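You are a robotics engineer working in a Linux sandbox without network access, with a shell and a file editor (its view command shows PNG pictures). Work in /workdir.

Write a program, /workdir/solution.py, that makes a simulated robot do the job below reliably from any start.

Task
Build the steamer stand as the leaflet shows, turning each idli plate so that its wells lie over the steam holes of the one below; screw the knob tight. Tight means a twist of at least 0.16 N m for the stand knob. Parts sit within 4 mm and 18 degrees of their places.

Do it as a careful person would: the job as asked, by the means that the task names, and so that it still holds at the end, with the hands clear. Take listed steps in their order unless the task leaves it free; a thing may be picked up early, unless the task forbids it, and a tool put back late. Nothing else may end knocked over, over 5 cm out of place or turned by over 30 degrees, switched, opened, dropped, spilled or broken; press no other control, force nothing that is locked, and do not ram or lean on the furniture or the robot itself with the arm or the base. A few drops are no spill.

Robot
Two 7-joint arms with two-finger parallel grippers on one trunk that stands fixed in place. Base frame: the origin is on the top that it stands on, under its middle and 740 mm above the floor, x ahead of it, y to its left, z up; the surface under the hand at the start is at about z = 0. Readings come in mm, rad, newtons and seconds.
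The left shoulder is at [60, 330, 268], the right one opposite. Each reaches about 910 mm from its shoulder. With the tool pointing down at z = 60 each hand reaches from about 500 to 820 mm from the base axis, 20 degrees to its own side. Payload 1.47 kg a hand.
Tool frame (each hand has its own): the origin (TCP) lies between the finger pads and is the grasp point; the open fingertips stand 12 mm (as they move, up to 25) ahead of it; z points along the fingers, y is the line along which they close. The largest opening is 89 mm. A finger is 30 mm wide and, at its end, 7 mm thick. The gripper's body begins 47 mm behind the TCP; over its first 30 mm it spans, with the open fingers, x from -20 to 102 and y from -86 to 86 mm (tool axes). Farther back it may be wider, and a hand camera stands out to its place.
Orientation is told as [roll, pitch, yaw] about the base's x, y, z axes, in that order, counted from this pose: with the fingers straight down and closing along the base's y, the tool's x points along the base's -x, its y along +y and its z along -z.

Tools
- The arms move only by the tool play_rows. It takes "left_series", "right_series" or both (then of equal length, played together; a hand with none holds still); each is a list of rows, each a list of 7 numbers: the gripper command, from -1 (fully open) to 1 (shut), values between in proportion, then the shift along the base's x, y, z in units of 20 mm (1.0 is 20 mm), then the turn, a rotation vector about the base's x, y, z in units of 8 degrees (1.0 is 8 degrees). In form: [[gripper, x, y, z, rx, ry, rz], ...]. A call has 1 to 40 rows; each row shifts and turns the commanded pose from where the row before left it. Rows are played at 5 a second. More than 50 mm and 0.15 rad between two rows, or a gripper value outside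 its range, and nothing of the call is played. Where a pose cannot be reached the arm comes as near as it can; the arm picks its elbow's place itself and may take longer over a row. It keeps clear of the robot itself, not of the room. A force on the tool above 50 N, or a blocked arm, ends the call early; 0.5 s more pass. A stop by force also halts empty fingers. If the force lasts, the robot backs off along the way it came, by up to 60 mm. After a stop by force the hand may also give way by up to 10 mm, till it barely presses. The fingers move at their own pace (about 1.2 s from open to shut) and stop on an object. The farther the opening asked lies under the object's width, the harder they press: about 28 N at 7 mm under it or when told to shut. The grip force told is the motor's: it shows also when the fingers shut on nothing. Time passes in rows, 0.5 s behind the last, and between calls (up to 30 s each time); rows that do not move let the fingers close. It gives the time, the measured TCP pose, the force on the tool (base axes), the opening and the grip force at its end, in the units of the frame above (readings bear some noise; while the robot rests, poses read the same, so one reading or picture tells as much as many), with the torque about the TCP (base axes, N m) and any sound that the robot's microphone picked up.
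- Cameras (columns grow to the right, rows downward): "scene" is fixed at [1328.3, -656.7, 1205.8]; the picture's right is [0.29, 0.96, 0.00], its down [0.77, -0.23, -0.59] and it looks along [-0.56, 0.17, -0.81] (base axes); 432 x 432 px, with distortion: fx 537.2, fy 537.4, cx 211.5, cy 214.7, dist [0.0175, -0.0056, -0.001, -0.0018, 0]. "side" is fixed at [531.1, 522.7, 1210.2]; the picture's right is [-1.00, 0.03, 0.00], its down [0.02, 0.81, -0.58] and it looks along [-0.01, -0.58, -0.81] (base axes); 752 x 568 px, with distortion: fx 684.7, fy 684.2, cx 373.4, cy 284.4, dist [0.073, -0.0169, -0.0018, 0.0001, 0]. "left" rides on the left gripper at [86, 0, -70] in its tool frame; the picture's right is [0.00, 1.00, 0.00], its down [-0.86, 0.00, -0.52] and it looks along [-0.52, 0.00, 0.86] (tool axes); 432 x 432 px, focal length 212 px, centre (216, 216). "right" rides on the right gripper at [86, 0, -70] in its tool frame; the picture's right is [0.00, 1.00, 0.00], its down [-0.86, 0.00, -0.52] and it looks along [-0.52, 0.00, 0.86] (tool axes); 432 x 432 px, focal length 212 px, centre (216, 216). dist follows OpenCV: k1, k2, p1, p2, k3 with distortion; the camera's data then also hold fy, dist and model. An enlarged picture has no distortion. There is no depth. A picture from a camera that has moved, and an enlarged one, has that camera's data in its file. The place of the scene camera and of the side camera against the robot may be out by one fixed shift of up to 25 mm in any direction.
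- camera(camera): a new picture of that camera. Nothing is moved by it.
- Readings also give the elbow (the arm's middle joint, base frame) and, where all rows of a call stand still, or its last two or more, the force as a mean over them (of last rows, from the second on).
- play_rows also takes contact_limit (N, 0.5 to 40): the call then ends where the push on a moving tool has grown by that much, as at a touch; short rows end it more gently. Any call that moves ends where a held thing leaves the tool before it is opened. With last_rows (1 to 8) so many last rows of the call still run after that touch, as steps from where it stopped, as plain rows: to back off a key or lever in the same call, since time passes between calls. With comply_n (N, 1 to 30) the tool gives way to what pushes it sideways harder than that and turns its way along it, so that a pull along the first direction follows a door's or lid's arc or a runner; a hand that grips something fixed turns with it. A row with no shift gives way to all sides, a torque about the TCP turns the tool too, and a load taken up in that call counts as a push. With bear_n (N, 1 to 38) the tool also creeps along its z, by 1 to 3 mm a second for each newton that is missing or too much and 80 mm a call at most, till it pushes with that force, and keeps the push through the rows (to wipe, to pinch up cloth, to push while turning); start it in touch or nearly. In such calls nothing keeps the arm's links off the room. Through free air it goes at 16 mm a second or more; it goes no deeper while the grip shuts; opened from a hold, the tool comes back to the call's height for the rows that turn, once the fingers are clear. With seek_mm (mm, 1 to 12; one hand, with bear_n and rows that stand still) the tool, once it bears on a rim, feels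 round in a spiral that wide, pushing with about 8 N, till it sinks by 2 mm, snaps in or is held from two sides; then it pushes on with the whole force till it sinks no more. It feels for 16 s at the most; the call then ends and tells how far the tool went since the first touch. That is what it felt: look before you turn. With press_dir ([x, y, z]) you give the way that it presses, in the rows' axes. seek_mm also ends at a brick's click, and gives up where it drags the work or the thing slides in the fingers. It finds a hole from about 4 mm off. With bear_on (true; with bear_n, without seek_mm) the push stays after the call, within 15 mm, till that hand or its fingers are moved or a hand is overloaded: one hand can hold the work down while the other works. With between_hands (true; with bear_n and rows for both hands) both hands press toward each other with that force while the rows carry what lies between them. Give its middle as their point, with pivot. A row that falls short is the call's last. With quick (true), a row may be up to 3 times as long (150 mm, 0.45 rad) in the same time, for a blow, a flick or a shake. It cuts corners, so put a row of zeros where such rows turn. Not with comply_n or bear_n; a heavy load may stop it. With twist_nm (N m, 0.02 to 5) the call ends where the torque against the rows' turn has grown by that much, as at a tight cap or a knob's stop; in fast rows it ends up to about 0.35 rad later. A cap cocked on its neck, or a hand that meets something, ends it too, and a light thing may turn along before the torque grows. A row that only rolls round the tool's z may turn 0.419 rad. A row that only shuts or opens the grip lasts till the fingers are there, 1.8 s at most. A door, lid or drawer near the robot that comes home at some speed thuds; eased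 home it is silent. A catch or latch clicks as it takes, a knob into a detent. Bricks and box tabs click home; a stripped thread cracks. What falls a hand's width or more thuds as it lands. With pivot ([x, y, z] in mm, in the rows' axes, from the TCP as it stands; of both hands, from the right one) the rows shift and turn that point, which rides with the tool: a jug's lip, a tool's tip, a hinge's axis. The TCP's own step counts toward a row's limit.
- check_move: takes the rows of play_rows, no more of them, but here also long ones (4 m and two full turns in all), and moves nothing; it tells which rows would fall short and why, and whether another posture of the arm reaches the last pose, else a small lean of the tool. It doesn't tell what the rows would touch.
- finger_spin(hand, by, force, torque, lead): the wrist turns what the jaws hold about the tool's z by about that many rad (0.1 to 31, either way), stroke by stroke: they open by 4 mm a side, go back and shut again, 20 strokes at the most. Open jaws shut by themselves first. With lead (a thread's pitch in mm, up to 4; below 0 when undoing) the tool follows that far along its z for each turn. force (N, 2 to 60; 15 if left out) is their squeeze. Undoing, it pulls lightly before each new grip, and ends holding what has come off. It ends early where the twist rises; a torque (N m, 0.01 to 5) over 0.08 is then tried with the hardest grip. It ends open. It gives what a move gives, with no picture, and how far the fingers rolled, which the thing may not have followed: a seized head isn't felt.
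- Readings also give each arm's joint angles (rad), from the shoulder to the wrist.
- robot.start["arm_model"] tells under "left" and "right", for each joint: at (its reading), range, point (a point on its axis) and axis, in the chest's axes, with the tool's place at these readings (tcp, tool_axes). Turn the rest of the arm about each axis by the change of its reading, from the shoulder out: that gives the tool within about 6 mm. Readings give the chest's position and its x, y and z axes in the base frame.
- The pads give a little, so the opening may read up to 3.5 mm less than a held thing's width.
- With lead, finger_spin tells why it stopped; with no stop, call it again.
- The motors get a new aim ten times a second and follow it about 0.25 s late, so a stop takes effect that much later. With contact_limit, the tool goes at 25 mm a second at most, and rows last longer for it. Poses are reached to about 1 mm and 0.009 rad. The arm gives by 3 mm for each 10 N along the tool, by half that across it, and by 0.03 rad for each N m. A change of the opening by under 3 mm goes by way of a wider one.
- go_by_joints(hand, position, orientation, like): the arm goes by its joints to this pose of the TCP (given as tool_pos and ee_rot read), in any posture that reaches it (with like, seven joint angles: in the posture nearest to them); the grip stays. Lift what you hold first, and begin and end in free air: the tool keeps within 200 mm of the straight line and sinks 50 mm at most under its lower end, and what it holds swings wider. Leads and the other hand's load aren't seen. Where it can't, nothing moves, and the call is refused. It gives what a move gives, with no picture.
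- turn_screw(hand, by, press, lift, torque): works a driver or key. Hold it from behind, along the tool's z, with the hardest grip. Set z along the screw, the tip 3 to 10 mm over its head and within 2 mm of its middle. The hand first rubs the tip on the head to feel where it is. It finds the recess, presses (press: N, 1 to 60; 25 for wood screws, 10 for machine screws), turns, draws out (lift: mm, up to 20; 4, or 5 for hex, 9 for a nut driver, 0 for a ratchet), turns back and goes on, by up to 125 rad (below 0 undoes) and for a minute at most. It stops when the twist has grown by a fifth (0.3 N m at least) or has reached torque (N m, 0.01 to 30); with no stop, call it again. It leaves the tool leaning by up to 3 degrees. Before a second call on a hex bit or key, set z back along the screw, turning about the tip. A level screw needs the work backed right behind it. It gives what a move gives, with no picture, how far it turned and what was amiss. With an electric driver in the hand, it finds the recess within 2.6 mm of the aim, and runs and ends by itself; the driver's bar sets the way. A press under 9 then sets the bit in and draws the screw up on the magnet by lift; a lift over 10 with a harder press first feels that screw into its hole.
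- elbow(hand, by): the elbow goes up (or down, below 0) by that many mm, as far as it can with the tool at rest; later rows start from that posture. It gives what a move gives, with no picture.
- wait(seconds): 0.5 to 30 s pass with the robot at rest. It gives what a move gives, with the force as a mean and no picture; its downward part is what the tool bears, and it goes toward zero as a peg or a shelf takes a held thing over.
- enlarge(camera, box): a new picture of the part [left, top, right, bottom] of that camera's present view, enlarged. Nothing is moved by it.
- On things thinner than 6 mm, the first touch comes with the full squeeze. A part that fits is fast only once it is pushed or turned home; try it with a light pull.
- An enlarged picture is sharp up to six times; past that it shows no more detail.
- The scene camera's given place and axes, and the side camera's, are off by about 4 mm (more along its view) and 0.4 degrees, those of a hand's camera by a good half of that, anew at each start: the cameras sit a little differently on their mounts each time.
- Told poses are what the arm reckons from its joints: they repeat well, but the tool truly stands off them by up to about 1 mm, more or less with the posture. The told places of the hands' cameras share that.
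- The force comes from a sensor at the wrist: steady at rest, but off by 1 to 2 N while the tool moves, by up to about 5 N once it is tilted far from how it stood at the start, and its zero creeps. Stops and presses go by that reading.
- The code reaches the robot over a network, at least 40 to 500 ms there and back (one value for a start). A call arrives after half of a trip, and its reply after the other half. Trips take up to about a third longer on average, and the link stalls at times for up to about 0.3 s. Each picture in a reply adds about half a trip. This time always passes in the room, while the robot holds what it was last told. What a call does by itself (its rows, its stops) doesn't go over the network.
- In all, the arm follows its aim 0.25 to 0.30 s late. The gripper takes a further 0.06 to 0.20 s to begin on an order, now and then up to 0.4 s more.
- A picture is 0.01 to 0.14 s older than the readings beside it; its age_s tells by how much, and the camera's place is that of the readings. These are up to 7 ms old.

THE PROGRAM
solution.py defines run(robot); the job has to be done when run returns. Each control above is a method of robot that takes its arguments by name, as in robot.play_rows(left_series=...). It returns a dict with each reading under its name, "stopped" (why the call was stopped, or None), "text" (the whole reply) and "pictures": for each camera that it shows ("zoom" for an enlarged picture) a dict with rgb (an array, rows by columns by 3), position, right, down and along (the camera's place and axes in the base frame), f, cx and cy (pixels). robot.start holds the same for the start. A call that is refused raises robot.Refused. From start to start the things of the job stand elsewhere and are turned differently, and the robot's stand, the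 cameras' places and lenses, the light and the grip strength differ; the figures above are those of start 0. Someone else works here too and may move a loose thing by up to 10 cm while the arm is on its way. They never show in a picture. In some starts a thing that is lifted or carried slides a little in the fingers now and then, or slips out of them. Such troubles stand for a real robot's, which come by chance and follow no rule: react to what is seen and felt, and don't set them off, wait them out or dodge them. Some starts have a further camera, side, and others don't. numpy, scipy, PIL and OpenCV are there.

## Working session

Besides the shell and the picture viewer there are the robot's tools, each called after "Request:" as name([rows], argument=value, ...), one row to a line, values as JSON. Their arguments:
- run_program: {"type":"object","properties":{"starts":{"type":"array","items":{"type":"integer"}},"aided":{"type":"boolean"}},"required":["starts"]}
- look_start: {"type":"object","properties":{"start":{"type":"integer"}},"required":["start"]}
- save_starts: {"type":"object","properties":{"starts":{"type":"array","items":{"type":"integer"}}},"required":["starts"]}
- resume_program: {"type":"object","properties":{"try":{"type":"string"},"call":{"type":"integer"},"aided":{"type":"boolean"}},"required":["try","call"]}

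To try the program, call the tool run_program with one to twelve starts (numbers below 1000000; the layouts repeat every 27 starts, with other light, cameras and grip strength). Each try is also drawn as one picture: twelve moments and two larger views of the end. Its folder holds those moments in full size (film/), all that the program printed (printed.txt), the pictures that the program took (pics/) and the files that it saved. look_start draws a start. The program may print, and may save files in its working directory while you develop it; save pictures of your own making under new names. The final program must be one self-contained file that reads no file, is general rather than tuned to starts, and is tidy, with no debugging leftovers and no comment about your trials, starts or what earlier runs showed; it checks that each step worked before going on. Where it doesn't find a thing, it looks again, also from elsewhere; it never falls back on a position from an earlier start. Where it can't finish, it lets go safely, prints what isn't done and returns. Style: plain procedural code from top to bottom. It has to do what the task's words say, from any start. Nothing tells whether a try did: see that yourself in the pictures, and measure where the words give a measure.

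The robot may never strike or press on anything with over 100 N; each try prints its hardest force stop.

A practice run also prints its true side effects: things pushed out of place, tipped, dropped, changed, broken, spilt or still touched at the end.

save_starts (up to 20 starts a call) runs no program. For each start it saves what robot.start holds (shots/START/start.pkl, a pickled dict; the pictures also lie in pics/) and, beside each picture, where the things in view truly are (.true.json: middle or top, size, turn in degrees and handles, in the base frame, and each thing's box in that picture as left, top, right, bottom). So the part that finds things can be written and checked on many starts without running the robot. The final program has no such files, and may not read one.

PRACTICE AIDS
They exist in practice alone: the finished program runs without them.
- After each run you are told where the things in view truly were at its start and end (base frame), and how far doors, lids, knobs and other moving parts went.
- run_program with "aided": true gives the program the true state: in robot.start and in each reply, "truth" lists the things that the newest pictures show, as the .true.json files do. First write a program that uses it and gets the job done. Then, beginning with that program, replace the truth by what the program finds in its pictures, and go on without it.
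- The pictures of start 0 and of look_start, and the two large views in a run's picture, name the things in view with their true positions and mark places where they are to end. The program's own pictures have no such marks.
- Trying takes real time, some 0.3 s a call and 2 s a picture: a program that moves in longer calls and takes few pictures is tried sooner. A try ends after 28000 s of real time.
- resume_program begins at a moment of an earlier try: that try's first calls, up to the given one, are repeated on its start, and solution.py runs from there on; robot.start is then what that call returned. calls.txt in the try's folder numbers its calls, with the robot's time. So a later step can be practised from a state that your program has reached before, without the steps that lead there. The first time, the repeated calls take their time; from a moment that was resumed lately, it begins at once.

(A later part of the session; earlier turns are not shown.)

```bash
cd /workdir && cat -n dev/p2.py
```

```text
     1	
     2	# ---------------------------------------------------------------- the arm and the room it needs
     3	
     4	DOWN = np.diag([-1.0, 1.0, -1.0])
     5	CAMERA_POS = np.array([85.7, 0.0, -69.9])
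     6	CAMERA_AXES = about(Y, -31.15) @ about(Z, 90)
     7	ALONG, OUTWARD = unit(X - Y), unit(X + Y)  # along the table, and away from the wall behind it
     8	ELBOW_ROOM = 140  # how far the elbow may go from the shoulder toward that wall
     9	CRUISE = 320  # a height of the tool that clears everything on the table
    10	
    11	
    12	def hand_rot(yaw, lean=0.0):
    13	    """The tool pointing down; a lean above 0 raises the camera's side."""
    14	    return about(Z, yaw) @ DOWN @ about(Y, lean)
    15	
    16	
    17	def arm_of(start):
    18	    model, chest, axes = start["arm_model"]["right"], start["chest position"], np.array(start["chest axes"])
    19	    arm = {"at": np.array(model["at"]), "limits": np.array(model["range"]) + [0.1, -0.1],
    20	           "points": model["point"] @ axes + chest, "axes": unit(model["axis"] @ axes),
    21	           "tcp": model["tcp"] @ axes + chest, "tool": (model["tool_axes"] @ axes).T,
    22	           "twists": np.zeros((7, 4, 4))}
    23	    arm["limits"][3, 0] = 0.75  # short of a straight elbow
    24	    for twist, point, axis in zip(arm["twists"], arm["points"], arm["axes"]):
    25	        twist[:3] = np.column_stack([np.cross(np.eye(3), axis), np.cross(point, axis)])
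    26	    return arm
    27	
    28	
    29	def arm_at(arm, joints):
    30	    """The tool's pose and the joints' points and axes at these joint angles."""
    31	    angles = (joints - arm["at"])[:, None, None]
    32	    frames = np.eye(4) + np.sin(angles) * arm["twists"] + (1 - np.cos(angles)) * arm["twists"] @ arm["twists"]
    33	    for i in range(1, 7):
    34	        frames[i] = frames[i - 1] @ frames[i]
    35	    rots, shifts = frames[:, :3, :3], frames[:, :3, 3]
    36	    return (rots[6] @ arm["tcp"] + shifts[6], rots[6] @ arm["tool"],
    37	            np.einsum("nij,nj->ni", rots, arm["points"]) + shifts, np.einsum("nij,nj->ni", rots, arm["axes"]))
    38	
    39	
    40	def joints_for(arm, joints, pose, moving=np.ones(7)):
    41	    """The joint angles near these that give the pose by the moving joints, or None."""
    42	    for _ in range(20):
    43	        pos, rot, points, axes = arm_at(arm, joints)
    44	        error = np.concatenate([(pose[0] - pos) / 1000, 0.3 * rotvec_of(pose[1] @ rot.T)])
    45	        if error @ error < 1e-7:
    46	            return joints
    47	        jacobian = np.vstack([np.cross(axes, pos - points).T / 1000, 0.3 * axes.T]) * moving
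    48	        step = jacobian.T @ np.linalg.solve(jacobian @ jacobian.T + 1e-5 * np.eye(6), error)
    49	        joints = joints + step * min(1, 0.5 / abs(step).max())
    50	    return None
    51	
    52	
    53	def in_range(arm, joints):
    54	    return joints is not None and np.all((arm["limits"][:, 0] < joints) & (joints < arm["limits"][:, 1]))
    55	
    56	
    57	def posture(job, pose, swivel=0.0):
    58	    """The joint angles for a pose with the elbow up and the upper arm turned by swivel, or None."""
    59	    bearing = heading(pose[0] - 247 * pose[1][:, 2] - job["shoulder"])
    60	    roll = np.radians(wrapped(bearing - heading(turned(swing(pose[1][:, 2], -Z)) @ pose[1][:, 0])))
    61	    joints = joints_for(job["arm"], np.array([np.radians(bearing) - swivel, 0.2, swivel, 1.7, 0, 1.24, roll]),
    62	                        pose, np.arange(7) != 2)
    63	    if joints is not None:
    64	        joints[6] = wrapped(joints[6], 2 * np.pi)
    65	    return joints if in_range(job["arm"], joints) else None
    66	
    67	
    68	def fingertips(opening):
    69	    """How far the fingertips stand ahead of the TCP."""
    70	    return np.sqrt(55 ** 2 - (opening / 2 - 9) ** 2) - 30
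    71	
    72	
    73	def gripper_boxes(opening):
    74	    """The hand as boxes in the tool frame, each a lower and an upper corner; the four pad boxes come first."""
    75	    tip, gap = fingertips(opening), opening / 2
    76	    boxes = []
    77	    for half, thick, back, front in ((15.5, 8, tip - 15, tip), (15.5, 13, tip - 37, tip - 15), (18, 42, -100, tip - 37)):
    78	        boxes += [[(-half, gap, back), (half, gap + thick, front)], [(-half, -gap - thick, back), (half, -gap, front)]]
    79	    return np.array(boxes + [[(-20, -55, -77), (37, 55, -44)], [(-38, -58, -150), (38, 58, -77)],
    80	                             [(-58, -30, -120), (-34, 30, -80)], [(37, -20, -77), (102, 20, -62)],
    81	                             [(37, -20, -140), (111, 20, -77)], [(-46, -80, -295), (46, 46, -150)]])
    82	
    83	
    84	def box_corners(boxes):
    85	    return np.stack([boxes[:, list(pick), [0, 1, 2]] for pick in np.ndindex(2, 2, 2)], 1)
    86	
    87	
    88	def box_distance(boxes, points):
    89	    if not len(points):
    90	        return np.inf
    91	    outside = np.maximum(np.maximum(boxes[:, :1] - points, points - boxes[:, 1:]), 0)
    92	    return np.sqrt(np.einsum("bpi,bpi->bp", outside, outside).min())
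    93	
    94	
    95	def post(radius, low, high, count, step):
    96	    return np.vstack([circle(radius, z, count) for z in np.linspace(low, high, int((high - low) / step) + 2)])
    97	
    98	
    99	def dished(points):
   100	    """Points of a plate's deck, sunk where its wells are."""
   101	    off_centre = np.min([apart(points, well) for well in WELLS], 0) / WELL_RADIUS
   102	    return points - np.outer(13.3 * np.clip(1 - off_centre ** 2, 0, 1), Z)
   103	
   104	
   105	DECK = np.vstack([circle(radius, 0, count) for radius, count in ((61, 36), (50, 30), (38.5, 24), (26, 15), (14, 9))])
   106	# Points on the skin of each kind of thing.
   107	SKINS = {
   108	    "board": BOARD_RIM,
   109	    "leaflet": np.array([(3 - 138 * up - back * 60 * (1 - up), y, 267 * up)
   110	                         for up in np.linspace(0, 1, 18) for y in np.linspace(-215, 215, 24)
   111	                         for back in ((0, 1) if abs(y) > 210 else (0,))]),
   112	    "stand": np.vstack([circle(62, 5, 48), circle(40, 9, 16), circle(15, 15, 8), post(4, 15, ROD_TOP, 4, 8)]),
   113	    "pan": np.vstack([circle(70, 22, 72), circle(66, 0, 48), DECK + 3 * Z, post(9, 10, 22, 8, 20)]),
   114	    "idli": np.vstack([circle(71, 11, 72), circle(69, 0, 48), dished(DECK + 1.3 * Z)]),
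   115	    "long": post(9, 0, 26, 12, 20),
   116	    "short": post(9, 0, 14, 12, 20),
   117	    "knob": np.vstack([post(17, 11, 26, 20, 20), circle(9, 0, 12)]),
   118	}
   119	
   120	
   121	def skin(thing):
   122	    return SKINS[thing["kind"]] @ thing["rot"].T + thing["pos"]
   123	
   124	
   125	def floor_height(boards, points, margin=0.0):
   126	    """The height of what lies under the points: a board or the table."""
   127	    heights = np.zeros(np.shape(points)[:-1])
   128	    for board in boards:
   129	        local = (points - board["pos"]) @ board["rot"]
   130	        heights = np.where(abs(local[..., :2]).max(-1) < BOARD_HALF + margin, BOARD_TOP, heights)
   131	    return heights
   132	
   133	
   134	def obstacles(job, but=None):
   135	    """Points on everything that the arm has to keep clear of."""
   136	    foot = job["shoulder"] * [1, 1, 0]
   137	    things = job["boards"] + job["leaflets"] + job["stack"] + [t for t in job["loose"] if t is not but]
   138	    return np.vstack([post(50, 0, 600, 16, 30), post(50, 15, 170, 16, 25) + foot, circle(66, 15, 32) + foot,
   139	                      *map(skin, things)])
   140	
   141	
   142	def hand_clearance(job, points, pose, boxes):
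   143	    """How far the hand is from the points; below 0 if it reaches into the table or a board."""
   144	    corners = box_corners(boxes).reshape(-1, 3) @ pose[1].T + pose[0]
   145	    if np.any(corners[:, 2] < floor_height(job["boards"], corners) + 1):
   146	        return -1.0
   147	    local = (points - pose[0]) @ pose[1]
   148	    return box_distance(boxes, local[np.all((local > boxes.min((0, 1)) - 40) & (local < boxes.max((0, 1)) + 40), 1)])
   149	
   150	
   151	def arm_clearance(job, points, joints, boxes):
   152	    """How far the arm is from the points and the wall, and the hand from the shoulder."""
   153	    pos, rot, at, axes = arm_at(job["arm"], joints)
   154	    if (at[0] - at[3]) @ OUTWARD > ELBOW_ROOM:
   155	        return -1.0
   156	    kink = at[4] - 342 * axes[4]
   157	    bulges = at[0] + 70 * axes[1], kink - 65 * axes[3], at[4] - 62 * axes[5]
   158	    links = [(at[0], at[2], 55), (bulges[0], bulges[0] + 130 * axes[2], 55), (at[3] - 65 * axes[3], at[3], 55),
   159	             (kink, at[4], 46), (bulges[1], bulges[1] + 130 * axes[4], 48),
   160	             (bulges[2], bulges[2] - 130 * axes[4], 45), (at[4], pos - 247 * rot[:, 2], 46)]
   161	    tall = points[(points[:, 2] > 60) & (apart(points, at[0]) > 70)]
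   162	    gaps = [box_distance(boxes, (at[0] + np.outer([-60, 0], Z) - pos) @ rot) - 65,
   163	            box_distance(boxes, (bulges[0] - pos)[None] @ rot) - 55]
   164	    for a, b, radius in links:
   165	        share = np.clip((tall - a) @ (b - a) / ((b - a) @ (b - a)), 0, 1)
   166	        gaps += [np.linalg.norm(tall - a - np.outer(share, b - a), axis=1).min() - radius, min(a[2], b[2]) - radius - 45]
   167	    return min(gaps)
   168	
   169	
   170	def straight(start, goal, step=25.0):
   171	    """The poses along a straight way, one for each row."""
   172	    shift, turn = goal[0] - start[0], rotvec_of(goal[1] @ start[1].T)
   173	    count = int(max(np.linalg.norm(shift) / step, np.linalg.norm(turn) / 0.12)) + 1
   174	    return [(start[0] + shift * k / count, turned(turn * k / count) @ start[1]) for k in range(1, count + 1)]
   175	
   176	
   177	def is_clear(job, joints, pose, points, boxes, margin):
   178	    return hand_clearance(job, points, pose, boxes) >= margin and arm_clearance(job, points, joints, boxes) >= 10
   179	
   180	
   181	def can_follow(job, joints, poses, points, boxes, margin):
   182	    """Whether rows through these poses are within reach and clear of the points."""
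   183	    for pose in poses:
   184	        before, joints = joints, joints_for(job["arm"], joints, pose)
   185	        if not (in_range(job["arm"], joints) and abs(joints - before).max() < 0.5 and
   186	                is_clear(job, joints, pose, points, boxes, margin)):
   187	            return False
   188	    return True
   189	
   190	
   191	def hand_boxes(job):
   192	    """The boxes of the hand as it is now, with some round what it holds."""
   193	    boxes = gripper_boxes(job["opening"])
   194	    if job["held"] is None:
   195	        return boxes
   196	    points = skin(job["held"])
   197	    slices = np.array_split(points[np.argsort(points[:, 1])], len(points) // 30 + 1)
   198	    return np.vstack([boxes, [[part.min(0), part.max(0)] for part in slices]])
   199	
   200	
   201	def within_ring(job, pos, inner, outer):
   202	    """The nearest place whose distance from the shoulder, seen from above, lies between the two."""
   203	    distance = apart(pos, job["shoulder"])
   204	    return pos + unit((pos - job["shoulder"]) * [1, 1, 0]) * (np.clip(distance, inner, outer) - distance)
   205	
   206	
   207	def way_to(job, goal, joints):
   208	    """The stops (a pose and its joint angles) of a free way to the goal, straight in the joints, or None."""
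   209	    points, boxes = obstacles(job), hand_boxes(job)
   210	    if not is_clear(job, joints, goal, points, boxes, 6):
   211	        return None
   212	    margin = np.clip(min(hand_clearance(job, points, pose, boxes) for pose in (job["pose"], goal)) * 0.6, 2, 25)
   213	
   214	    def above(pose, height, inner=380):
   215	        pose = within_ring(job, np.append(pose[0][:2], max(pose[0][2], height)), inner, 570), pose[1]
   216	        if posture(job, pose) is None:
   217	            pose = pose[0], turned(swing(pose[1][:, 2], -Z)) @ pose[1]
   218	        return pose, posture(job, pose)
   219	
   220	    def is_free(a, b):
   221	        count = int((abs(b - a) / [0.05, 0.05, 0.05, 0.06, 0.1, 0.1, 0.2]).max()) + 2
   222	        return all(is_clear(job, angles, arm_at(job["arm"], angles)[:2], points, boxes, margin)
   223	                   for angles in np.linspace(a, b, count + 1)[1:-1])
   224	
   225	    up, over, high_up, high_over = (above(pose, z) for z in (CRUISE, CRUISE + 80) for pose in (job["pose"], goal))
   226	    sheer = [above(job["pose"], z, 260) for z in np.arange(job["pose"][0][2], CRUISE, 70) + 70]
   227	    for stops in ([], [up], [over], [up, over], [high_up], [high_over], [high_up, high_over], sheer, sheer + [high_over]):
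   228	        track = [job["joints"], *(stop[1] for stop in stops), joints]
   229	        if all(angles is not None for angles in track) and all(map(is_free, track, track[1:])):
   230	            return [*stops, (goal, joints)]
   231	    return None
   232	
   233	
   234	def way_down(job, hover, poses, points, boxes, margin):
   235	    """A way to the hovering pose, in a posture from which rows can go on through the poses, or None."""
   236	    for swivel in (0.0, 0.7, -0.7):
   237	        joints = posture(job, hover, swivel)
   238	        if joints is not None and can_follow(job, joints, poses, points, boxes, margin):
   239	            way = way_to(job, hover, joints)
   240	            if way:
   241	                return way
   242	    return None
   243	
   244	
   245	# ---------------------------------------------------------------- moving and looking
   246	
   247	def note(job, reply):
   248	    """Keeps the readings of a reply."""
   249	    job["pose"] = (reply["right_tool_pos"] + job["bias"],
   250	                   Rotation.from_euler("xyz", reply["right_ee_rot"]).as_matrix() @ DOWN)
   251	    job["joints"] = np.array(reply["right_joint angles"], float)
   252	    job["opening"] = float(reply["right_opening"])
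   253	    return reply
   254	
   255	
   256	def row(grip, shift=(0, 0, 0), turn=(0, 0, 0)):
   257	    return [float(value) for value in (grip, *np.divide(shift, 20), *np.degrees(turn) / 8)]
   258	
   259	
   260	def play(job, poses, **options):
   261	    """Moves the hand through the poses, lets it settle and tells whether it got to the last."""
   262	    poses = poses + poses[-1:]
   263	    for first in range(0, len(poses), 40):
   264	        part = [job["pose"], *poses[first:first + 40]]
   265	        rows = [row(job["grip"], b[0] - a[0], rotvec_of(b[1] @ a[1].T)) for a, b in zip(part, part[1:])]
   266	        reply = note(job, job["robot"].play_rows(right_series=rows, **options))
   267	        pos, rot = job["pose"]
   268	        if reply["stopped"] or np.linalg.norm(pos - part[-1][0]) > 6 or np.linalg.norm(rot - part[-1][1]) > 0.05:
   269	            return False
   270	    return True
   271	
   272	
   273	def shift_by(job, shift, step=25.0, **options):
   274	    return play(job, straight(job["pose"], (job["pose"][0] + shift, job["pose"][1]), step), **options)
   275	
   276	
   277	def lower_to(job, pose, step, limit):
   278	    """Goes gently to a pose and tells how far above it the hand ended."""
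   279	    play(job, straight(job["pose"], pose, step), contact_limit=limit)
   280	    return job["pose"][0][2] - pose[0][2]
   281	
   282	
   283	def rise(job, lift=0):
   284	    """Takes the hand straight up by so much, and further till it is clear of everything."""
   285	    points, boxes, (pos, rot) = obstacles(job), hand_boxes(job), job["pose"]
   286	    while lift < 250 and hand_clearance(job, points, (pos + lift * Z, rot), boxes) < 20:
   287	        lift += 10
   288	    return lift == 0 or shift_by(job, lift * Z, 15)
   289	
   290	
   291	def go(job, way):
   292	    """Moves the arm along a way, in shorter legs where one is refused, and tells whether it got to its end."""
   293	    for (pos, rot), joints in way:
   294	        try:
   295	            reply = job["robot"].go_by_joints(hand="right", position=pos.tolist(), like=joints.tolist(),
   296	                                              orientation=Rotation.from_matrix(rot @ DOWN).as_euler("xyz").tolist())
   297	            arrived = not note(job, reply)["stopped"] and np.linalg.norm(job["pose"][0] - pos) < 6
   298	        except job["robot"].Refused:
   299	            halfway = (job["joints"] + joints) / 2
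   300	            arrived = (abs(joints - halfway).max() > 0.2 and
   301	                       go(job, [(arm_at(job["arm"], halfway)[:2], halfway), ((pos, rot), joints)]))
   302	        if not arrived:
   303	            return False
   304	    return True
   305	
   306	
   307	def travel(job, goal):
   308	    way = way_down(job, goal, [], None, None, 0)
   309	    return way is not None and go(job, way)
   310	
   311	
   312	def set_opening(job, width):
   313	    job["grip"] = float(np.clip(1 - width / 44.5, -1, 1))
   314	    note(job, job["robot"].play_rows(right_series=[row(job["grip"])]))
   315	
   316	
   317	def camera_at(job, pose):
   318	    """Where the hand's camera is and looks at this pose, with what is known of its mounting error."""
   319	    axes = pose[1] @ CAMERA_AXES
   320	    return {"eye": pose[0] + pose[1] @ CAMERA_POS + axes @ job["mount"][:3], "axes": axes @ turned(job["mount"][3:]),
   321	            "f": job["lens"]["f"], "centre": np.array([job["lens"]["cx"], job["lens"]["cy"]]) - 0.5, "pose": pose}
   322	
   323	
   324	def covered(view, things, margin):
   325	    """A mask of where these things lie in a view."""
   326	    mask = np.zeros_like(view["clear"])
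   327	    for thing in things:
   328	        points = skin(thing)
   329	        for part in (points[:72], points[72:]) if thing["kind"] == "stand" else (points,):
   330	            cv2.fillConvexPoly(mask, cv2.convexHull(np.int32(project(view, part))), 1)
   331	    return maximum_filter(mask, 2 * margin + 1) > 0
   332	
   333	
   334	def view_of(job, picture):
   335	    """A picture of the hand's camera, with its true place and a mask of what the hand does not hide."""
   336	    rot = Rotation.from_matrix(np.column_stack([picture["right"], picture["down"], picture["along"]])
   337	                               @ CAMERA_AXES.T).as_matrix()
   338	    pos = picture["position"] - rot @ CAMERA_POS
   339	    view = {**camera_at(job, (pos, rot)), "f": picture["f"], "centre": np.array([picture["cx"], picture["cy"]]) - 0.5,
   340	            "rgb": np.float32(picture["rgb"]), "clear": np.zeros(picture["rgb"].shape[:2], np.uint8)}
   341	    view["clear"][3:-3, 3:-3] = 1
   342	    for corners in box_corners(gripper_boxes(job["opening"])[:7]):
   343	        corners[:, 2] = np.maximum(corners[:, 2], -75)
   344	        cv2.fillConvexPoly(view["clear"], cv2.convexHull(np.int32(project(view, corners @ rot.T + pos))), 0)
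   345	    if job["held"] is not None:
   346	        view["clear"][covered(view, [from_tool(view["pose"], job["held"])], 4)] = 0
   347	    return view
   348	
   349	
   350	def look(job, point=None, radius=None):
   351	    """A new view: the whole picture, or enlarged to so many mm round a point."""
   352	    if point is None:
   353	        picture = job["robot"].camera(camera="right")["pictures"]["right"]
   354	    else:
   355	        camera, size = camera_at(job, job["pose"]), len(job["lens"]["rgb"])
   356	        depth = max((point - camera["eye"]) @ camera["axes"][:, 2], 30)
   357	        side = int(np.clip(2 * radius * camera["f"] * np.linalg.norm(point - camera["eye"]) / depth ** 2, size / 6, size))
   358	        left, top = (int(value) for value in np.clip(project(camera, point) - side / 2, 0, size - side))
   359	        picture = job["robot"].enlarge(camera="right", box=[left, top, left + side, top + side])["pictures"]["zoom"]
   360	    view = view_of(job, picture)
   361	    # A picture tells the pose more finely than the readings do, and shows by how much they are off.
   362	    job["bias"] += 0.15 * (view["pose"][0] - job["pose"][0])
   363	    job["pose"] = view["pose"]
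   364	    return view
   365	
   366	
   367	def pose_for_eye(eye, rot):
   368	    return eye - rot @ CAMERA_POS, rot
   369	
```

```bash
cd /workdir && cat -n dev/p3.py
```

```text
     1	
     2	# ---------------------------------------------------------------- finding the things on the table
     3	
     4	ORDER = ["stand", "pan", "short", "pan"] + ["long", "idli"] * 4 + ["short", "knob"]  # as on the leaflet
     5	NAMES = {"pan": "dhokla pan", "idli": "idli plate", "long": "long spacer", "short": "short spacer", "knob": "knob"}
     6	DISCS, SPACERS = ("pan", "idli"), ("long", "short")
     7	LENGTH = {"stand": 14.0, "pan": 22.0, "idli": 2.35, "long": 26.0, "short": 14.0, "knob": 26.0}  # from seat to seat
     8	RADIUS = {"stand": 62.0, "pan": 70.0, "idli": 71.0, "long": 8.6, "short": 8.6, "knob": 16.3}
     9	RIM_HEIGHT = {"pan": 21.2, "idli": 9.5}
    10	# The ways in which a small part can rest: the tilt of its hole, and the turns in which it then looks different.
    11	RESTING = {"long": [(0, [0]), (90, range(0, 180, 12))], "short": [(0, [0]), (90, range(0, 180, 12))],
    12	           "knob": [(0, range(0, 45, 9)), (90, range(0, 360, 12)), (180, range(0, 45, 9))]}
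    13	TILTS = [np.eye(3)] + [about(about(Z, angle) @ X, 10) for angle in range(0, 360, 30)]
    14	# Places of the camera that together show the table: along it, outward and the tool's lean.
    15	VIEWPOINTS = [(610, 170, 14), (340, 170, 12), (880, 170, 24)]
    16	OTHER_VIEWPOINTS = [(940, 60, 28), (750, 290, 20), (720, 20, 14), (470, 40, 14), (480, 290, 14), (230, 300, 12)]
    17	
    18	
    19	def middle(thing):
    20	    return thing["pos"] + thing["rot"][:, 2] * LENGTH[thing["kind"]] / 2
    21	
    22	
    23	def is_lying(thing):
    24	    return abs(thing["rot"][2, 2]) < 0.6
    25	
    26	
    27	def visit(job, viewpoint):
    28	    along, outward, lean = viewpoint
    29	    return travel(job, pose_for_eye(along * ALONG + outward * OUTWARD + 440 * Z, hand_rot(135, lean)))
    30	
    31	
    32	def ring_places(view, kind, z):
    33	    """The places where a wide view shows a ring of this kind at this height, clearest first."""
    34	    level = from_above(view)
    35	    ring, reach = thing_at(kind, [*view["eye"][:2], z]), len(level["rgb"]) // 2
    36	    scores = match_map(level, edge_field(level), ring, reach)
    37	    return [shifted(level, ring, pixel - reach)["pos"] for pixel in peaks(scores, 0.33, 41)]
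    38	
    39	
    40	def spot_places(job, view):
    41	    """The places where a wide view shows something small on the table that is not yet known."""
    42	    level = from_above(view)
    43	    shade = np.log(cv2.GaussianBlur(level["rgb"], (0, 0), 1) + 15)
    44	    contrast = np.min([np.linalg.norm(shade - np.roll(shade, (round(u), round(v)), (0, 1)), axis=2)
    45	                       for u, v, _ in circle(16, 0, 16)], 0)
    46	    unknown = ~covered(level, job["leaflets"] + job["stack"] + job["loose"], 2) & (level["clear"] > 0)
    47	    contrast = cv2.GaussianBlur(contrast * unknown, (0, 0), 2.5)
    48	    ground = cv2.medianBlur(np.uint8(level["rgb"]), 41)
    49	    table = maximum_filter(ground[..., 1:].mean(2) > ground[..., 0], 25) | covered(level, job["boards"], 8)
    50	    return [point_at_height(level, pixel, 22) for pixel in peaks(contrast, 0.09, 13) if table[pixel[1], pixel[0]]]
    51	
    52	
    53	def disc_in(view, near, reach, kinds=DISCS):
    54	    """The pan or plate that best explains the view, with the middle of its rim near a place."""
    55	    field, found = edge_field(view), []
    56	    for kind in kinds:
    57	        yaws, turns = (range(0, 120, 5), (-4, 0, 4)) if kind == "idli" else ([0], [0])
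    58	        level = matches(view, field, [thing_at(kind, near - RIM_HEIGHT[kind] * Z, about(Z, yaw)) for yaw in yaws], reach)[0]
    59	        guesses = [thing_at(kind, level["pos"] - drop * Z, tilt @ level["rot"] @ about(Z, turn))
    60	                   for tilt in TILTS for drop in (0, 7) for turn in turns]
    61	        found += [fitted([view], guess, [8, 8, 6, 10, 10, 10 * (kind == "idli")])
    62	                  for guess in matches(view, field, guesses, 12)[:4]]
    63	    return best(found)
    64	
    65	
    66	def is_brass(view, thing):
    67	    colours = view["rgb"][covered(view, [thing], 0) & (view["clear"] > 0)]
    68	    yellow = (colours[:, :2].mean(1) - colours[:, 2]) / (colours.max(1) + 40)
    69	    return np.sum(yellow > 0.23) > 0.15 * len(colours)
    70	
    71	
    72	def small_part_in(view, near, reach, floor, kinds=(*SPACERS, "knob")):
    73	    """The spacer or knob, standing or lying, that best explains the view near a place."""
    74	    field, found = edge_field(view), []
    75	    for kind in kinds:
    76	        for tilt, yaws in RESTING[kind]:
    77	            rots = [about(Z, yaw) @ about(Y, tilt) @ about(Z, 22.5) for yaw in yaws]
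    78	            centre = np.append(near[:2], floor + (RADIUS[kind] if tilt == 90 else LENGTH[kind] / 2))
    79	            guesses = [thing_at(kind, centre - rot[:, 2] * LENGTH[kind] / 2, rot) for rot in rots]
    80	            for guess in matches(view, field, guesses, reach)[:2]:
    81	                thing = fitted([view], guess, [3, 3, 4, 0, 0, 8 * (len(guesses) > 1)])
    82	                found.append({**thing, "score": thing["score"] * (is_brass(view, thing) == (kind == "short"))})
    83	    return best(found)
    84	
    85	
    86	def settled(job, view, thing):
    87	    """A small part, put at the height at which it rests on the table or on a board, whichever fits better."""
    88	    level = middle(thing)[2] - (RADIUS[thing["kind"]] if is_lying(thing) else LENGTH[thing["kind"]] / 2)
    89	    sight, slack = middle(thing) - view["eye"], [3, 3, 0.3, 0, 0, 5 * (is_lying(thing) or thing["kind"] == "knob")]
    90	    found = [fitted([view], {**thing, "pos": thing["pos"] + sight * (floor - level) / sight[2], "floor": floor}, slack)
    91	             for floor in (0.0, BOARD_TOP)]
    92	    return max(found, key=lambda t: t["score"] + 0.25 * (floor_height(job["boards"], middle(t), 4) == t["floor"]))
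    93	
    94	
    95	def find_fixtures(job, viewpoints):
    96	    """Finds the boards, which are darker than the table, and the leaflet, which is warmer."""
    97	    levels = [from_above(look(job), 560, 4) for viewpoint in viewpoints if visit(job, viewpoint)]
    98	    boards = [matches(level, edge_field(level, [-0.15] * 3),
    99	                      [thing_at("board", level["eye"] * [1, 1, 0], about(Z, yaw)) for yaw in range(0, 90, 2)], 240, 1)[0]
   100	              for level in levels]
   101	    for board in sorted(boards, key=lambda thing: -thing["score"]):
   102	        if board["score"] > 0.28 and all(apart(board["pos"], other["pos"]) > 2 * BOARD_HALF for other in job["boards"]):
   103	            job["boards"].append(board)
   104	    for level in levels:
   105	        behind = level["eye"] * [1, 1, 0] - OUTWARD * ((level["eye"] - job["shoulder"]) @ OUTWARD - 150)
   106	        leaflet = matches(level, edge_field(level, [0.8, 0, -0.5]) * ~covered(level, job["boards"], 3),
   107	                          [thing_at("leaflet", behind, about(Z, yaw)) for yaw in range(15, 76, 2)], 220, 1)[0]
   108	        if leaflet["score"] > 0.35:
   109	            job["leaflets"] = [best(job["leaflets"] + [leaflet])]
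   110	
   111	
   112	def missing_kinds(job):
   113	    """The kinds of which fewer have been found than are still needed."""
   114	    found = [thing["kind"] for thing in job["stack"] + job["loose"]]
   115	    return {kind for kind in ORDER if found.count(kind) < ORDER.count(kind)}
   116	
   117	
   118	def is_vacant(job, place, kind):
   119	    return all(apart(place, middle(t)) > 0.75 * (RADIUS[t["kind"]] + RADIUS[kind]) for t in job["stack"] + job["loose"])
   120	
   121	
   122	def find_parts(job, view, extent):
   123	    """Adds the parts that a wide view shows, each checked in an enlarged view, and gives the doubtful ones."""
   124	    def is_new(place, kind):
   125	        return (abs((place - view["eye"]) @ ALONG) < extent and is_shown(open_view, project(view, place))[0] and
   126	                110 < apart(place, job["shoulder"]) < 990 and (place - job["shoulder"]) @ OUTWARD > -60 and
   127	                is_vacant(job, place, kind))
   128	
   129	    open_view, doubtful = {"clear": view["clear"] * ~covered(view, job["leaflets"], 0)}, []
   130	    for place in ring_places(view, "rim", 30):
   131	        if missing_kinds(job) & set(DISCS) and is_new(place, "pan"):
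   132	            disc = disc_in(look(job, place, 85), [*place[:2], 33], 14)
   133	            if disc["score"] > 0.48:
   134	                job["loose"].append(disc)
   135	    for place in [place for place in spot_places(job, view) if is_new(place, "long")][:16]:
   136	        if missing_kinds(job) - set(DISCS) and is_new(place, "long"):
   137	            close = look(job, place, 40)
   138	            part = small_part_in(close, place, 14, BOARD_TOP / 2)
   139	            if part["score"] > 0.47 and is_new(middle(part), part["kind"]):
   140	                sure = part["score"] > (0.6 if is_lying(part) else 0.52)  # any corner looks a little like a lying part
   141	                (job["loose"] if sure else doubtful).append(settled(job, close, part))
   142	    return doubtful
   143	
   144	
   145	def survey(job):
   146	    """Finds the loose parts anew, from further viewpoints too if some are missing."""
   147	    job["loose"], views, doubtful = [], [], []
   148	    for viewpoint in VIEWPOINTS + OTHER_VIEWPOINTS:
   149	        if (viewpoint in VIEWPOINTS or missing_kinds(job)) and visit(job, viewpoint):
   150	            views.append(look(job))
   151	            for name in ("boards", "leaflets"):
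   152	                job[name] = [fitted(views, thing, [8, 8, 0, 0, 0, 3]) for thing in job[name]]
   153	            doubtful += find_parts(job, views[-1], 180 if viewpoint == VIEWPOINTS[0] else 280)
   154	    missing = missing_kinds(job)
   155	    for part in sorted(doubtful, key=lambda thing: -thing["score"]):
   156	        if part["kind"] in missing and is_vacant(job, middle(part), part["kind"]):
   157	            job["loose"].append(part)
   158	
   159	
   160	def rod_in(view, pos, reach):
   161	    guess = matches(view, edge_field(view), [thing_at("tip", pos)], reach)[0]
   162	    return fitted([view], guess, [5, 5, 1, 0, 0, 0])
   163	
   164	
   165	def put_stack(job, pos):
   166	    """Notes that the rod, with all that is on it, runs through this place."""
   167	    shift = (pos - job["stack"][0]["pos"]) * [1, 1, 0]
   168	    for thing in job["stack"]:
   169	        thing["pos"] = thing["pos"] + shift
   170	
   171	
   172	def measure_turn(job, plate):
   173	    """Brings the turn of a plate on the stand up to date."""
   174	    rim = plate["pos"] + RIM_HEIGHT["idli"] * Z
   175	    found = disc_in(look(job, rim, 85), rim, 8, ["idli"])
   176	    if found["score"] > 0.5:
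   177	        plate["rot"] = found["rot"]
   178	
   179	
   180	def find_stand(job):
   181	    """Looks for the stand by its widest ring and its rod, and tells whether it was found."""
   182	    top = next((thing for thing in job["stack"][::-1] if thing["kind"] in DISCS), None)
   183	    ring = ("rim", top["pos"][2] + RIM_HEIGHT[top["kind"]]) if top else ("foot", 0)
   184	    for viewpoint in VIEWPOINTS[:1] + OTHER_VIEWPOINTS[1:] + VIEWPOINTS[1:]:
   185	        if not visit(job, viewpoint):
   186	            continue
   187	        view = look(job)
   188	        for place in [place * [1, 1, 0] for place in ring_places(view, *ring)[:6]]:
   189	            if not is_shown(view, project(view, place + ROD_TOP * Z))[0]:
   190	                continue
   191	            rod = rod_in(look(job, place + ROD_TOP * Z, 30), place, 14)
   192	            if rod["score"] > 0.55:
   193	                job["stack"] = job["stack"] or [thing_at("stand", floor_height(job["boards"], place) * Z)]
   194	                put_stack(job, rod["pos"])
   195	                if top and top["kind"] == "idli":
   196	                    measure_turn(job, top)
   197	                return True
   198	    return False
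   199	
   200	
   201	def calibrate(job):
   202	    """Works out how the hand's camera sits on its mount, from views of the rod's tip from all round."""
   203	    stand, sightings = job["stack"][0]["pos"], []
   204	    bearing = heading(stand - job["shoulder"])
   205	    for yaw, lean, distance, aside in ((130, 5, 150, 0), (85, -8, 150, 30), (180, 30, 230, -60),
   206	                                       (285, 0, 145, -20), (240, -8, 220, 70), (170, -6, 150, 0)):
   207	        rot = hand_rot(bearing + yaw, lean)
   208	        if travel(job, pose_for_eye(stand + ROD_TOP * Z + rot @ (aside * Y - distance * CAMERA_AXES[:, 2]), rot)):
   209	            view = look(job, stand + ROD_TOP * Z, 28)
   210	            rod = rod_in(view, stand, 18)
   211	            if rod["score"] > 0.45:
   212	                sightings.append((view, project(view, rod["pos"] + ROD_TOP * Z)))
   213	
   214	    def misses(unknown):
   215	        tip, gaps = stand + ROD_TOP * Z + unknown[6:], []
   216	        for view, pixel in sightings:
   217	            camera = {**camera_at({**job, "mount": unknown[:6]}, view["pose"]), "f": view["f"], "centre": view["centre"]}
   218	            gaps += list((project(camera, tip) - pixel) * np.linalg.norm(tip - camera["eye"]) / view["f"])
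   219	        return np.concatenate([gaps, 0.4 * unknown / [3, 3, 3, 0.004, 0.004, 0.004, 50, 50, 0.5]])
   220	
   221	    if len(sightings) < 4:
   222	        return False
   223	    result = least_squares(misses, np.zeros(9))
   224	    if abs(result.fun[:-9]).max() > 1.2:
   225	        return False
   226	    job["mount"] = result.x[:6]
   227	    job["stack"][0]["pos"] = stand + result.x[6:]
   228	    return True
   229	
```

```bash
cd /workdir && cat -n dev/p4.py | sed -n 1,290p
```

```text
     1	
     2	# ---------------------------------------------------------------- picking a part up
     3	
     4	GRIPPED = {"pan": (1, 10), "idli": (1, 10), "long": (13, 21), "short": (13, 21), "knob": (28, 37)}  # the opening
     5	PINCH = np.array([0.0, 0.0, 20.0])  # about where the pads hold a part, in the tool frame
     6	LEANS = (0, -15, -24, -32, -40, 25, 50, 57)
     7	FIRST_STROKE, STROKE, LOBE = 225, 270, 45  # degrees by which the knob is turned at a time, and between its lobes
     8	PITCH = 1.25  # of the rod's thread
     9	KNOB_GRIP, KNOB_OPENING = 33 * Z, 48  # where the TCP is while the knob is screwed, and the opening between strokes
    10	TIGHT = 0.16  # N m
    11	
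    12	
    13	def seat_of(job):
    14	    """Where the next part comes to rest on the stand."""
    15	    return job["stack"][0]["pos"] + Z * sum(LENGTH[thing["kind"]] for thing in job["stack"])
    16	
    17	
    18	def tip_of(job):
    19	    return job["stack"][0]["pos"] + ROD_TOP * Z
    20	
    21	
    22	def slant_of(kind, axis):
    23	    """The lean of the tool at which a part with this axis, in the tool frame, stands upright."""
    24	    return round(wrapped(np.degrees(np.arctan2(axis[0], -axis[2])), 180 if kind in SPACERS else 360))
    25	
    26	
    27	def can_stand(slant):
    28	    return -46 < slant < 60
    29	
    30	
    31	def can_thread(kind, pos, axis, rod_length):
    32	    """Whether a small part held so can go down that much rod; the knob has to be about in line with the wrist."""
    33	    if kind == "knob":
    34	        return axis[2] < -0.985 and abs(pos[0] + 19 * axis[0]) < 7
    35	    rod = pos + np.outer(np.arange(0, rod_length + 5, 5), axis)
    36	    return -50 < slant_of(kind, axis) < 80 and box_distance(gripper_boxes(18)[6:], rod) > 6
    37	
    38	
    39	@lru_cache(maxsize=None)
    40	def holds(kind, lean, slant, rod_length):
    41	    """Good places in the tool frame for the middle of a small part, with their costs.
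    42	
    43	    There is one for each zone of the pads, so that the fingers can keep off things near by.
    44	    """
    45	    up, axis, length = Z @ hand_rot(0, lean), Z @ hand_rot(0, slant), LENGTH[kind]
    46	    tip, chosen = fingertips(2 * RADIUS[kind]), {}
    47	    corners = np.array([[15.5, 0, tip], [-15.5, 0, tip]])
    48	    gripped = np.outer(np.arange(12 if kind == "knob" else 0.5, length) - length / 2, axis)
    49	    for place in (np.array([x, 0.0, tip - depth]) for x in range(-14, 15, 2) for depth in range(-6, 18)):
    50	        contact = np.sum((abs(place + gripped)[:, 0] < 14) & ((place + gripped)[:, 2] < tip - 2))
    51	        height = ((corners - place) @ up).min() + (length / 2 if abs(up @ axis) > 0.6 else RADIUS[kind])
    52	        overhang = max(0, 2.5 - length / 2 - ((corners - place) @ axis).min())
    53	        if contact < 7 or height < 2:
    54	            continue
    55	        cost = (abs(lean) + abs(place[0])) / 4 + 1.5 * max(0, 14 - contact) + 2 * max(0, 4 - height)
    56	        if all(can_thread(kind, place - a * length / 2, a, rod_length + 8) for a in (axis @ about(Y, -3), axis @ about(Y, 3))):
    57	            cost += 2 * overhang
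    58	        else:
    59	            cost += 50 + 2 * overhang if can_stand(slant) else 100  # it has to be set down and gripped anew
    60	        zone = height // 5, (place[0] + 3) // 6
    61	        if zone not in chosen or cost < chosen[zone][0]:
    62	            chosen[zone] = cost, place
    63	    return list(chosen.values())
    64	
    65	
    66	def side_grasps(thing, rod_length):
    67	    """Ways to grip a small part across its hole. A lean lets the rod pass by the hand."""
    68	    kind, axis = thing["kind"], thing["rot"][:, 2]
    69	    if is_lying(thing):
    70	        turns = [(abs(roll), about(axis, roll) @ about(Z, heading(axis) + yaw)) for yaw in (0, 180) for roll in (0, 11, -11)]
    71	    else:
    72	        turns = [(3 * (kind == "knob" and yaw % 45 > 0), about(Z, heading(thing["rot"][:, 0]) + 22.5 + yaw))
    73	                 for yaw in range(0, 360, 15)]
    74	    for lean in LEANS:
    75	        for extra, turn in turns:
    76	            rot = turn @ hand_rot(0, lean)
    77	            for cost, place in holds(kind, lean, slant_of(kind, axis @ rot), round(rod_length)):
    78	                for spare in (14, 8):
    79	                    yield {"cost": cost + extra + 14 - spare, "pose": (middle(thing) - rot @ place, rot),
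    80	                           "opening": 2 * RADIUS[kind] + spare, "away": Z if extra < 5 else -rot[:, 2]}
    81	
    82	
    83	def rim_grasps(thing):
    84	    """Ways to pinch a disc's rim. A roll toward its middle lengthens the arm's reach."""
    85	    for roll in (8, 14, 20, 26, 31, 0) if thing["kind"] == "pan" else (0, 10):
    86	        height, depth = (15, 9 - roll / 6) if thing["kind"] == "pan" else (6.5, 3.2 - roll / 10)
    87	        for angle in range(0, 360, 12):
    88	            frame = thing["rot"] @ about(Z, angle - heading(thing["rot"][:, 0]))
    89	            rot = frame @ DOWN @ about(X, -roll)
    90	            pos = thing["pos"] + frame @ [0, 2.8 - RADIUS[thing["kind"]], height] + rot[:, 2] * (depth - fingertips(5))
    91	            yield {"cost": 1.5 * abs(roll - 8 * (thing["kind"] == "pan")), "pose": (pos, rot),
    92	                   "opening": 22 - roll / 5, "away": -rot[:, 2]}
    93	
    94	
    95	def plan_grasp(job, things, rod_length, turn_cost=0.04):
    96	    """The best grasp of any of the things that the arm can get to, or None."""
    97	    grasps, chosen = [], None
    98	    for thing in things:
    99	        points = obstacles(job, but=thing)
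   100	        # Things close to the stand go first, since the growing stack hems them in.
   101	        wait = 0.7 * min(apart(thing["pos"], job["stack"][0]["pos"]), 170)
   102	        misses = [rot for pos, rot in job["misses"] if apart(pos, middle(thing)) < RADIUS[thing["kind"]] + 25]
   103	        for grasp in rim_grasps(thing) if thing["kind"] in DISCS else side_grasps(thing, rod_length):
   104	            pos, rot = grasp["pose"]
   105	            turn = np.degrees(np.arccos(np.clip((np.sum(rot * job["pose"][1]) - 1) / 2, -1, 1)))
   106	            strain = max(0, abs(apart(pos, job["shoulder"]) - 480) - 150) / 5
   107	            failed = sum(25 + 30 * (np.sum(rot * other) > 2.9) for other in misses)
   108	            grasps.append({**grasp, "thing": thing, "points": points,
   109	                           "cost": grasp["cost"] + turn_cost * turn + strain + wait + failed})
   110	    for grasp in sorted(grasps, key=lambda grasp: grasp["cost"]):
   111	        if chosen and grasp["cost"] > chosen["cost"] - 1:
   112	            break
   113	        (pos, rot), boxes = grasp["pose"], gripper_boxes(grasp["opening"])
   114	        gap = hand_clearance(job, grasp["points"], (pos, rot), boxes)
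   115	        grasp["cost"] += 0.4 * max(0, 12 - gap) ** 2
   116	        if gap < 2.5 or (chosen and grasp["cost"] > chosen["cost"] - 1):
   117	            continue
   118	        near = pos + 30 * grasp["away"], rot
   119	        hover = within_ring(job, near[0] + 75 * Z, 310, 900), rot
   120	        way = way_down(job, hover, straight(hover, near) + straight(near, (pos, rot)), grasp.pop("points"), boxes, 2.5)
   121	        if way:
   122	            chosen = {**grasp, "near": near, "hover": hover, "way": way}
   123	    return chosen
   124	
   125	
   126	def look_again(job, thing):
   127	    """Brings a thing's pose up to date from close by, and tells whether it is still about there."""
   128	    kind = thing["kind"]
   129	    least = 0.35 if kind == "knob" else 0.42  # the black knob shows few of its edges
   130	    if kind in DISCS:
   131	        rim = thing["pos"] + thing["rot"][:, 2] * RIM_HEIGHT[kind]
   132	        view = look(job, rim, 85)
   133	        found = best([disc_in(view, rim, 20, [kind]), fitted([view], thing, [4, 4, 4, 5, 5, 5 * (kind == "idli")])])
   134	    else:
   135	        view = look(job, middle(thing), 10 + 4 * RADIUS[kind])
   136	        found = small_part_in(view, middle(thing), 12, thing["floor"], [kind])
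   137	        if found["score"] > least:
   138	            found = settled(job, view, found)
   139	    if found["score"] > least:
   140	        thing.update(found)
   141	    return found["score"] > least
   142	
   143	
   144	def is_holding(job):
   145	    """Whether the fingers still have their part; forgets it if not."""
   146	    if job["held"] is not None and not GRIPPED[job["held"]["kind"]][0] < job["opening"] < GRIPPED[job["held"]["kind"]][1]:
   147	        job["held"] = None
   148	    return job["held"] is not None
   149	
   150	
   151	def held_in(view, held, rolls, pitches, spins):
   152	    """The pose in the hand that best explains the view, if the part may have turned by so much between the pads."""
   153	    disc = held["kind"] in DISCS
   154	    turns = [about(X, roll) @ about(Y, pitch) @ about(Z, spin) for roll in rolls for pitch in pitches for spin in spins]
   155	    guesses = [from_tool(view["pose"], {**held, "pos": PINCH + turn @ (held["pos"] - PINCH), "rot": turn @ held["rot"]})
   156	               for turn in turns]
   157	    guesses = [from_tool(view["pose"], held), *matches(view, edge_field(view), guesses, 12)[:7]]
   158	    slack = [3, 2, 2, 5, 5, 5 * (held["kind"] == "idli")] if disc else [1.5, 1, 1.5, 1, 3, 10 * (held["kind"] == "knob")]
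   159	    found = [to_tool(view["pose"], fitted([view], guess, slack, view["pose"][1])) for guess in guesses]
   160	    # Seen from the side, a small part looks much alike at different pitches, so the smaller change is preferred.
   161	    return max(found, key=lambda thing: thing["score"] - (0.1 if disc else 0.7) * np.linalg.norm(thing["rot"] - held["rot"]))
   162	
   163	
   164	def measure_held(job):
   165	    """Brings the pose of the part in the hand up to date, and tells whether it was seen there."""
   166	    if not is_holding(job):
   167	        return False
   168	    held, job["held"] = job["held"], None
   169	    centre = middle(from_tool(job["pose"], held))
   170	    if held["kind"] in DISCS:
   171	        view = look(job, centre, 75)
   172	        found = held_in(view, held, range(-30, 13, 3), range(-21, 22, 7), [0])
   173	        while (finer := held_in(view, found, (-3, 0, 3), (-3, 0, 3), (-4, 0, 4)))["score"] > found["score"] + 0.025:
   174	            found = finer
   175	    else:
   176	        found = held_in(look(job, centre, 30), held, [0], range(-15, 16, 5), [0])
   177	    job["held"] = found if found["score"] > 0.3 else held
   178	    return found["score"] > 0.3
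   179	
   180	
   181	def take(job, grasp):
   182	    """Goes down from the hovering pose, grips and comes up again; tells whether the part came along."""
   183	    thing = grasp["thing"]
   184	    if play(job, straight(job["pose"], grasp["near"], 20)) and lower_to(job, grasp["pose"], 4, 6) < 2:
   185	        held = job["held"] = to_tool(job["pose"], thing)
   186	        if held["kind"] in SPACERS and held["rot"][2, 2] > 0:
   187	            held.update(pos=2 * middle(held) - held["pos"], rot=held["rot"] @ about(X, 180))
   188	        set_opening(job, 0)
   189	    if is_holding(job):
   190	        job["loose"] = [other for other in job["loose"] if other is not thing]
   191	        rise(job, 45)
   192	    else:
   193	        job["misses"].append(grasp["pose"])
   194	        set_opening(job, grasp["opening"])
   195	        play(job, straight(job["pose"], grasp["near"], 10))
   196	    hover = np.append(grasp["hover"][0][:2], max(grasp["hover"][0][2], job["pose"][0][2]))
   197	    shift_by(job, hover - job["pose"][0], 20)
   198	    measure_held(job)
   199	    return is_holding(job)
   200	
   201	
   202	def fetch(job, things, rod_length):
   203	    """Picks up one of the things, if it can in a grip that lets it go down so much rod."""
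   204	    grasp = plan_grasp(job, things, rod_length)
   205	    for _ in range(4):
   206	        if grasp is None:
   207	            break
   208	        set_opening(job, grasp["opening"])
   209	        if not (go(job, grasp["way"]) and look_again(job, grasp["thing"])):
   210	            job["misses"].append(grasp["pose"])
   211	            break
   212	        opening, grasp = grasp["opening"], plan_grasp(job, [grasp["thing"]], rod_length, turn_cost=0.5)
   213	        if grasp and len(straight(job["pose"], grasp["hover"], 10)) < 4:
   214	            if grasp["opening"] != opening:
   215	                set_opening(job, grasp["opening"])
   216	            return take(job, grasp)
   217	    return False
   218	
   219	
   220	# ---------------------------------------------------------------- putting a part down
   221	
   222	def let_go(job, lift):
   223	    """Opens the fingers a little and takes the hand up."""
   224	    set_opening(job, job["opening"] + 12)
   225	    job["held"] = None
   226	    rise(job, lift)
   227	
   228	
   229	def pad_corners(job):
   230	    return box_corners(gripper_boxes(job["opening"])[:4]).reshape(-1, 3)
   231	
   232	
   233	def resting_grip(job):
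   234	    """The tool's turn and height over the floor at which the held part rests: upright, if the hand allows it."""
   235	    axis = DOWN @ job["held"]["rot"][:, 2]
   236	    for direction in (Z, unit(axis * [1, 1, 0])):
   237	        tool = turned(swing(axis, direction)) @ DOWN
   238	        part = -(skin(job["held"]) @ tool[2]).min()
   239	        hand = 1.5 - (box_corners(gripper_boxes(job["opening"])) @ tool[2]).min()
   240	        if hand < part + 4 or job["held"]["kind"] in DISCS:
   241	            break
   242	    return tool, max(part, hand)
   243	
   244	
   245	def set_down(job):
   246	    """Puts the held part on the freest place of a board."""
   247	    held, points = job["held"], obstacles(job)
   248	    tool, height = resting_grip(job)
   249	    others, reach = points[points[:, 2] > BOARD_TOP + 0.5], BOARD_HALF - RADIUS[held["kind"]] - 20
   250	    places = [board["pos"] + board["rot"] @ [x, y, BOARD_TOP + height] for board in job["boards"]
   251	              for x in np.linspace(-reach, reach, 8) for y in np.linspace(-reach, reach, 8)]
   252	    places.sort(key=lambda p: abs(apart(p, job["shoulder"]) - 470) / 5 - min(apart(others, p).min(), 150))
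   253	    rots = sorted((about(Z, spin) @ tool for spin in range(0, 360, 20)), key=lambda rot: -np.sum(rot * job["pose"][1]))
   254	    for place in [p for p in places if apart(others, p).min() > RADIUS[held["kind"]] + 10][:12]:
   255	        for rot in rots:
   256	            pos = place - rot @ middle(held) * [1, 1, 0]
   257	            hover, near = (pos + 70 * Z, rot), (pos + 4 * Z, rot)
   258	            way = way_down(job, hover, straight(hover, (pos + 2 * Z, rot)), points, gripper_boxes(job["opening"] + 12), 7)
   259	            if way:
   260	                if go(job, way) and measure_held(job):
   261	                    if lower_to(job, near, 5, 5) < 2:
   262	                        lower_to(job, (pos - 3 * Z, rot), 1, 2.5)
   263	                    if is_holding(job):
   264	                        job["loose"].append({**from_tool(job["pose"], job["held"]), "floor": BOARD_TOP})
   265	                    let_go(job, 80)
   266	                return
   267	
   268	
   269	def sighting_poses(job, spin):
   270	    """Two poses, turned as for threading, from which the camera sees the rod's tip past the held part."""
   271	    held = job["held"]
   272	    across = (about(Z, spin) @ held["rot"].T)[:, 1]
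   273	    back = 20 + 35 * max(0, held["rot"][0, 2])
   274	    offsets = [(-20, -108, 32), (-90, -10, 32)] if held["kind"] in DISCS else [(-back - 20, 45, 60), (-back, -38, 30)]
   275	    return [pose_that_puts(held, tip_of(job) + about(Z, heading(across) + 90) @ offset, about(Z, spin)) for offset in offsets]
   276	
   277	
   278	def wanted_spins(job, kind):
   279	    """The turns about the rod in which a part may go on: a plate's wells go over the steam holes below."""
   280	    below = [thing for thing in job["stack"] if thing["kind"] == "idli"]
   281	    if kind == "idli" and below:
   282	        return heading(below[-1]["rot"][:, 0]) + np.array([60, 180, 300])
   283	    return np.arange(0, 360, 15)
   284	
   285	
   286	def release_pose(job, spin):
   287	    """The pose in which the held part is on its seat, or as near as the hand can take it."""
   288	    pos, rot = pose_that_puts(job["held"], seat_of(job), about(Z, spin))
   289	    points, boxes = np.vstack([skin(thing) for thing in job["stack"][-2:]]), gripper_boxes(job["opening"] + 12)
   290	    lift = max(0, 1 - ((pad_corners(job) - job["held"]["pos"]) @ rot[2]).min())
```

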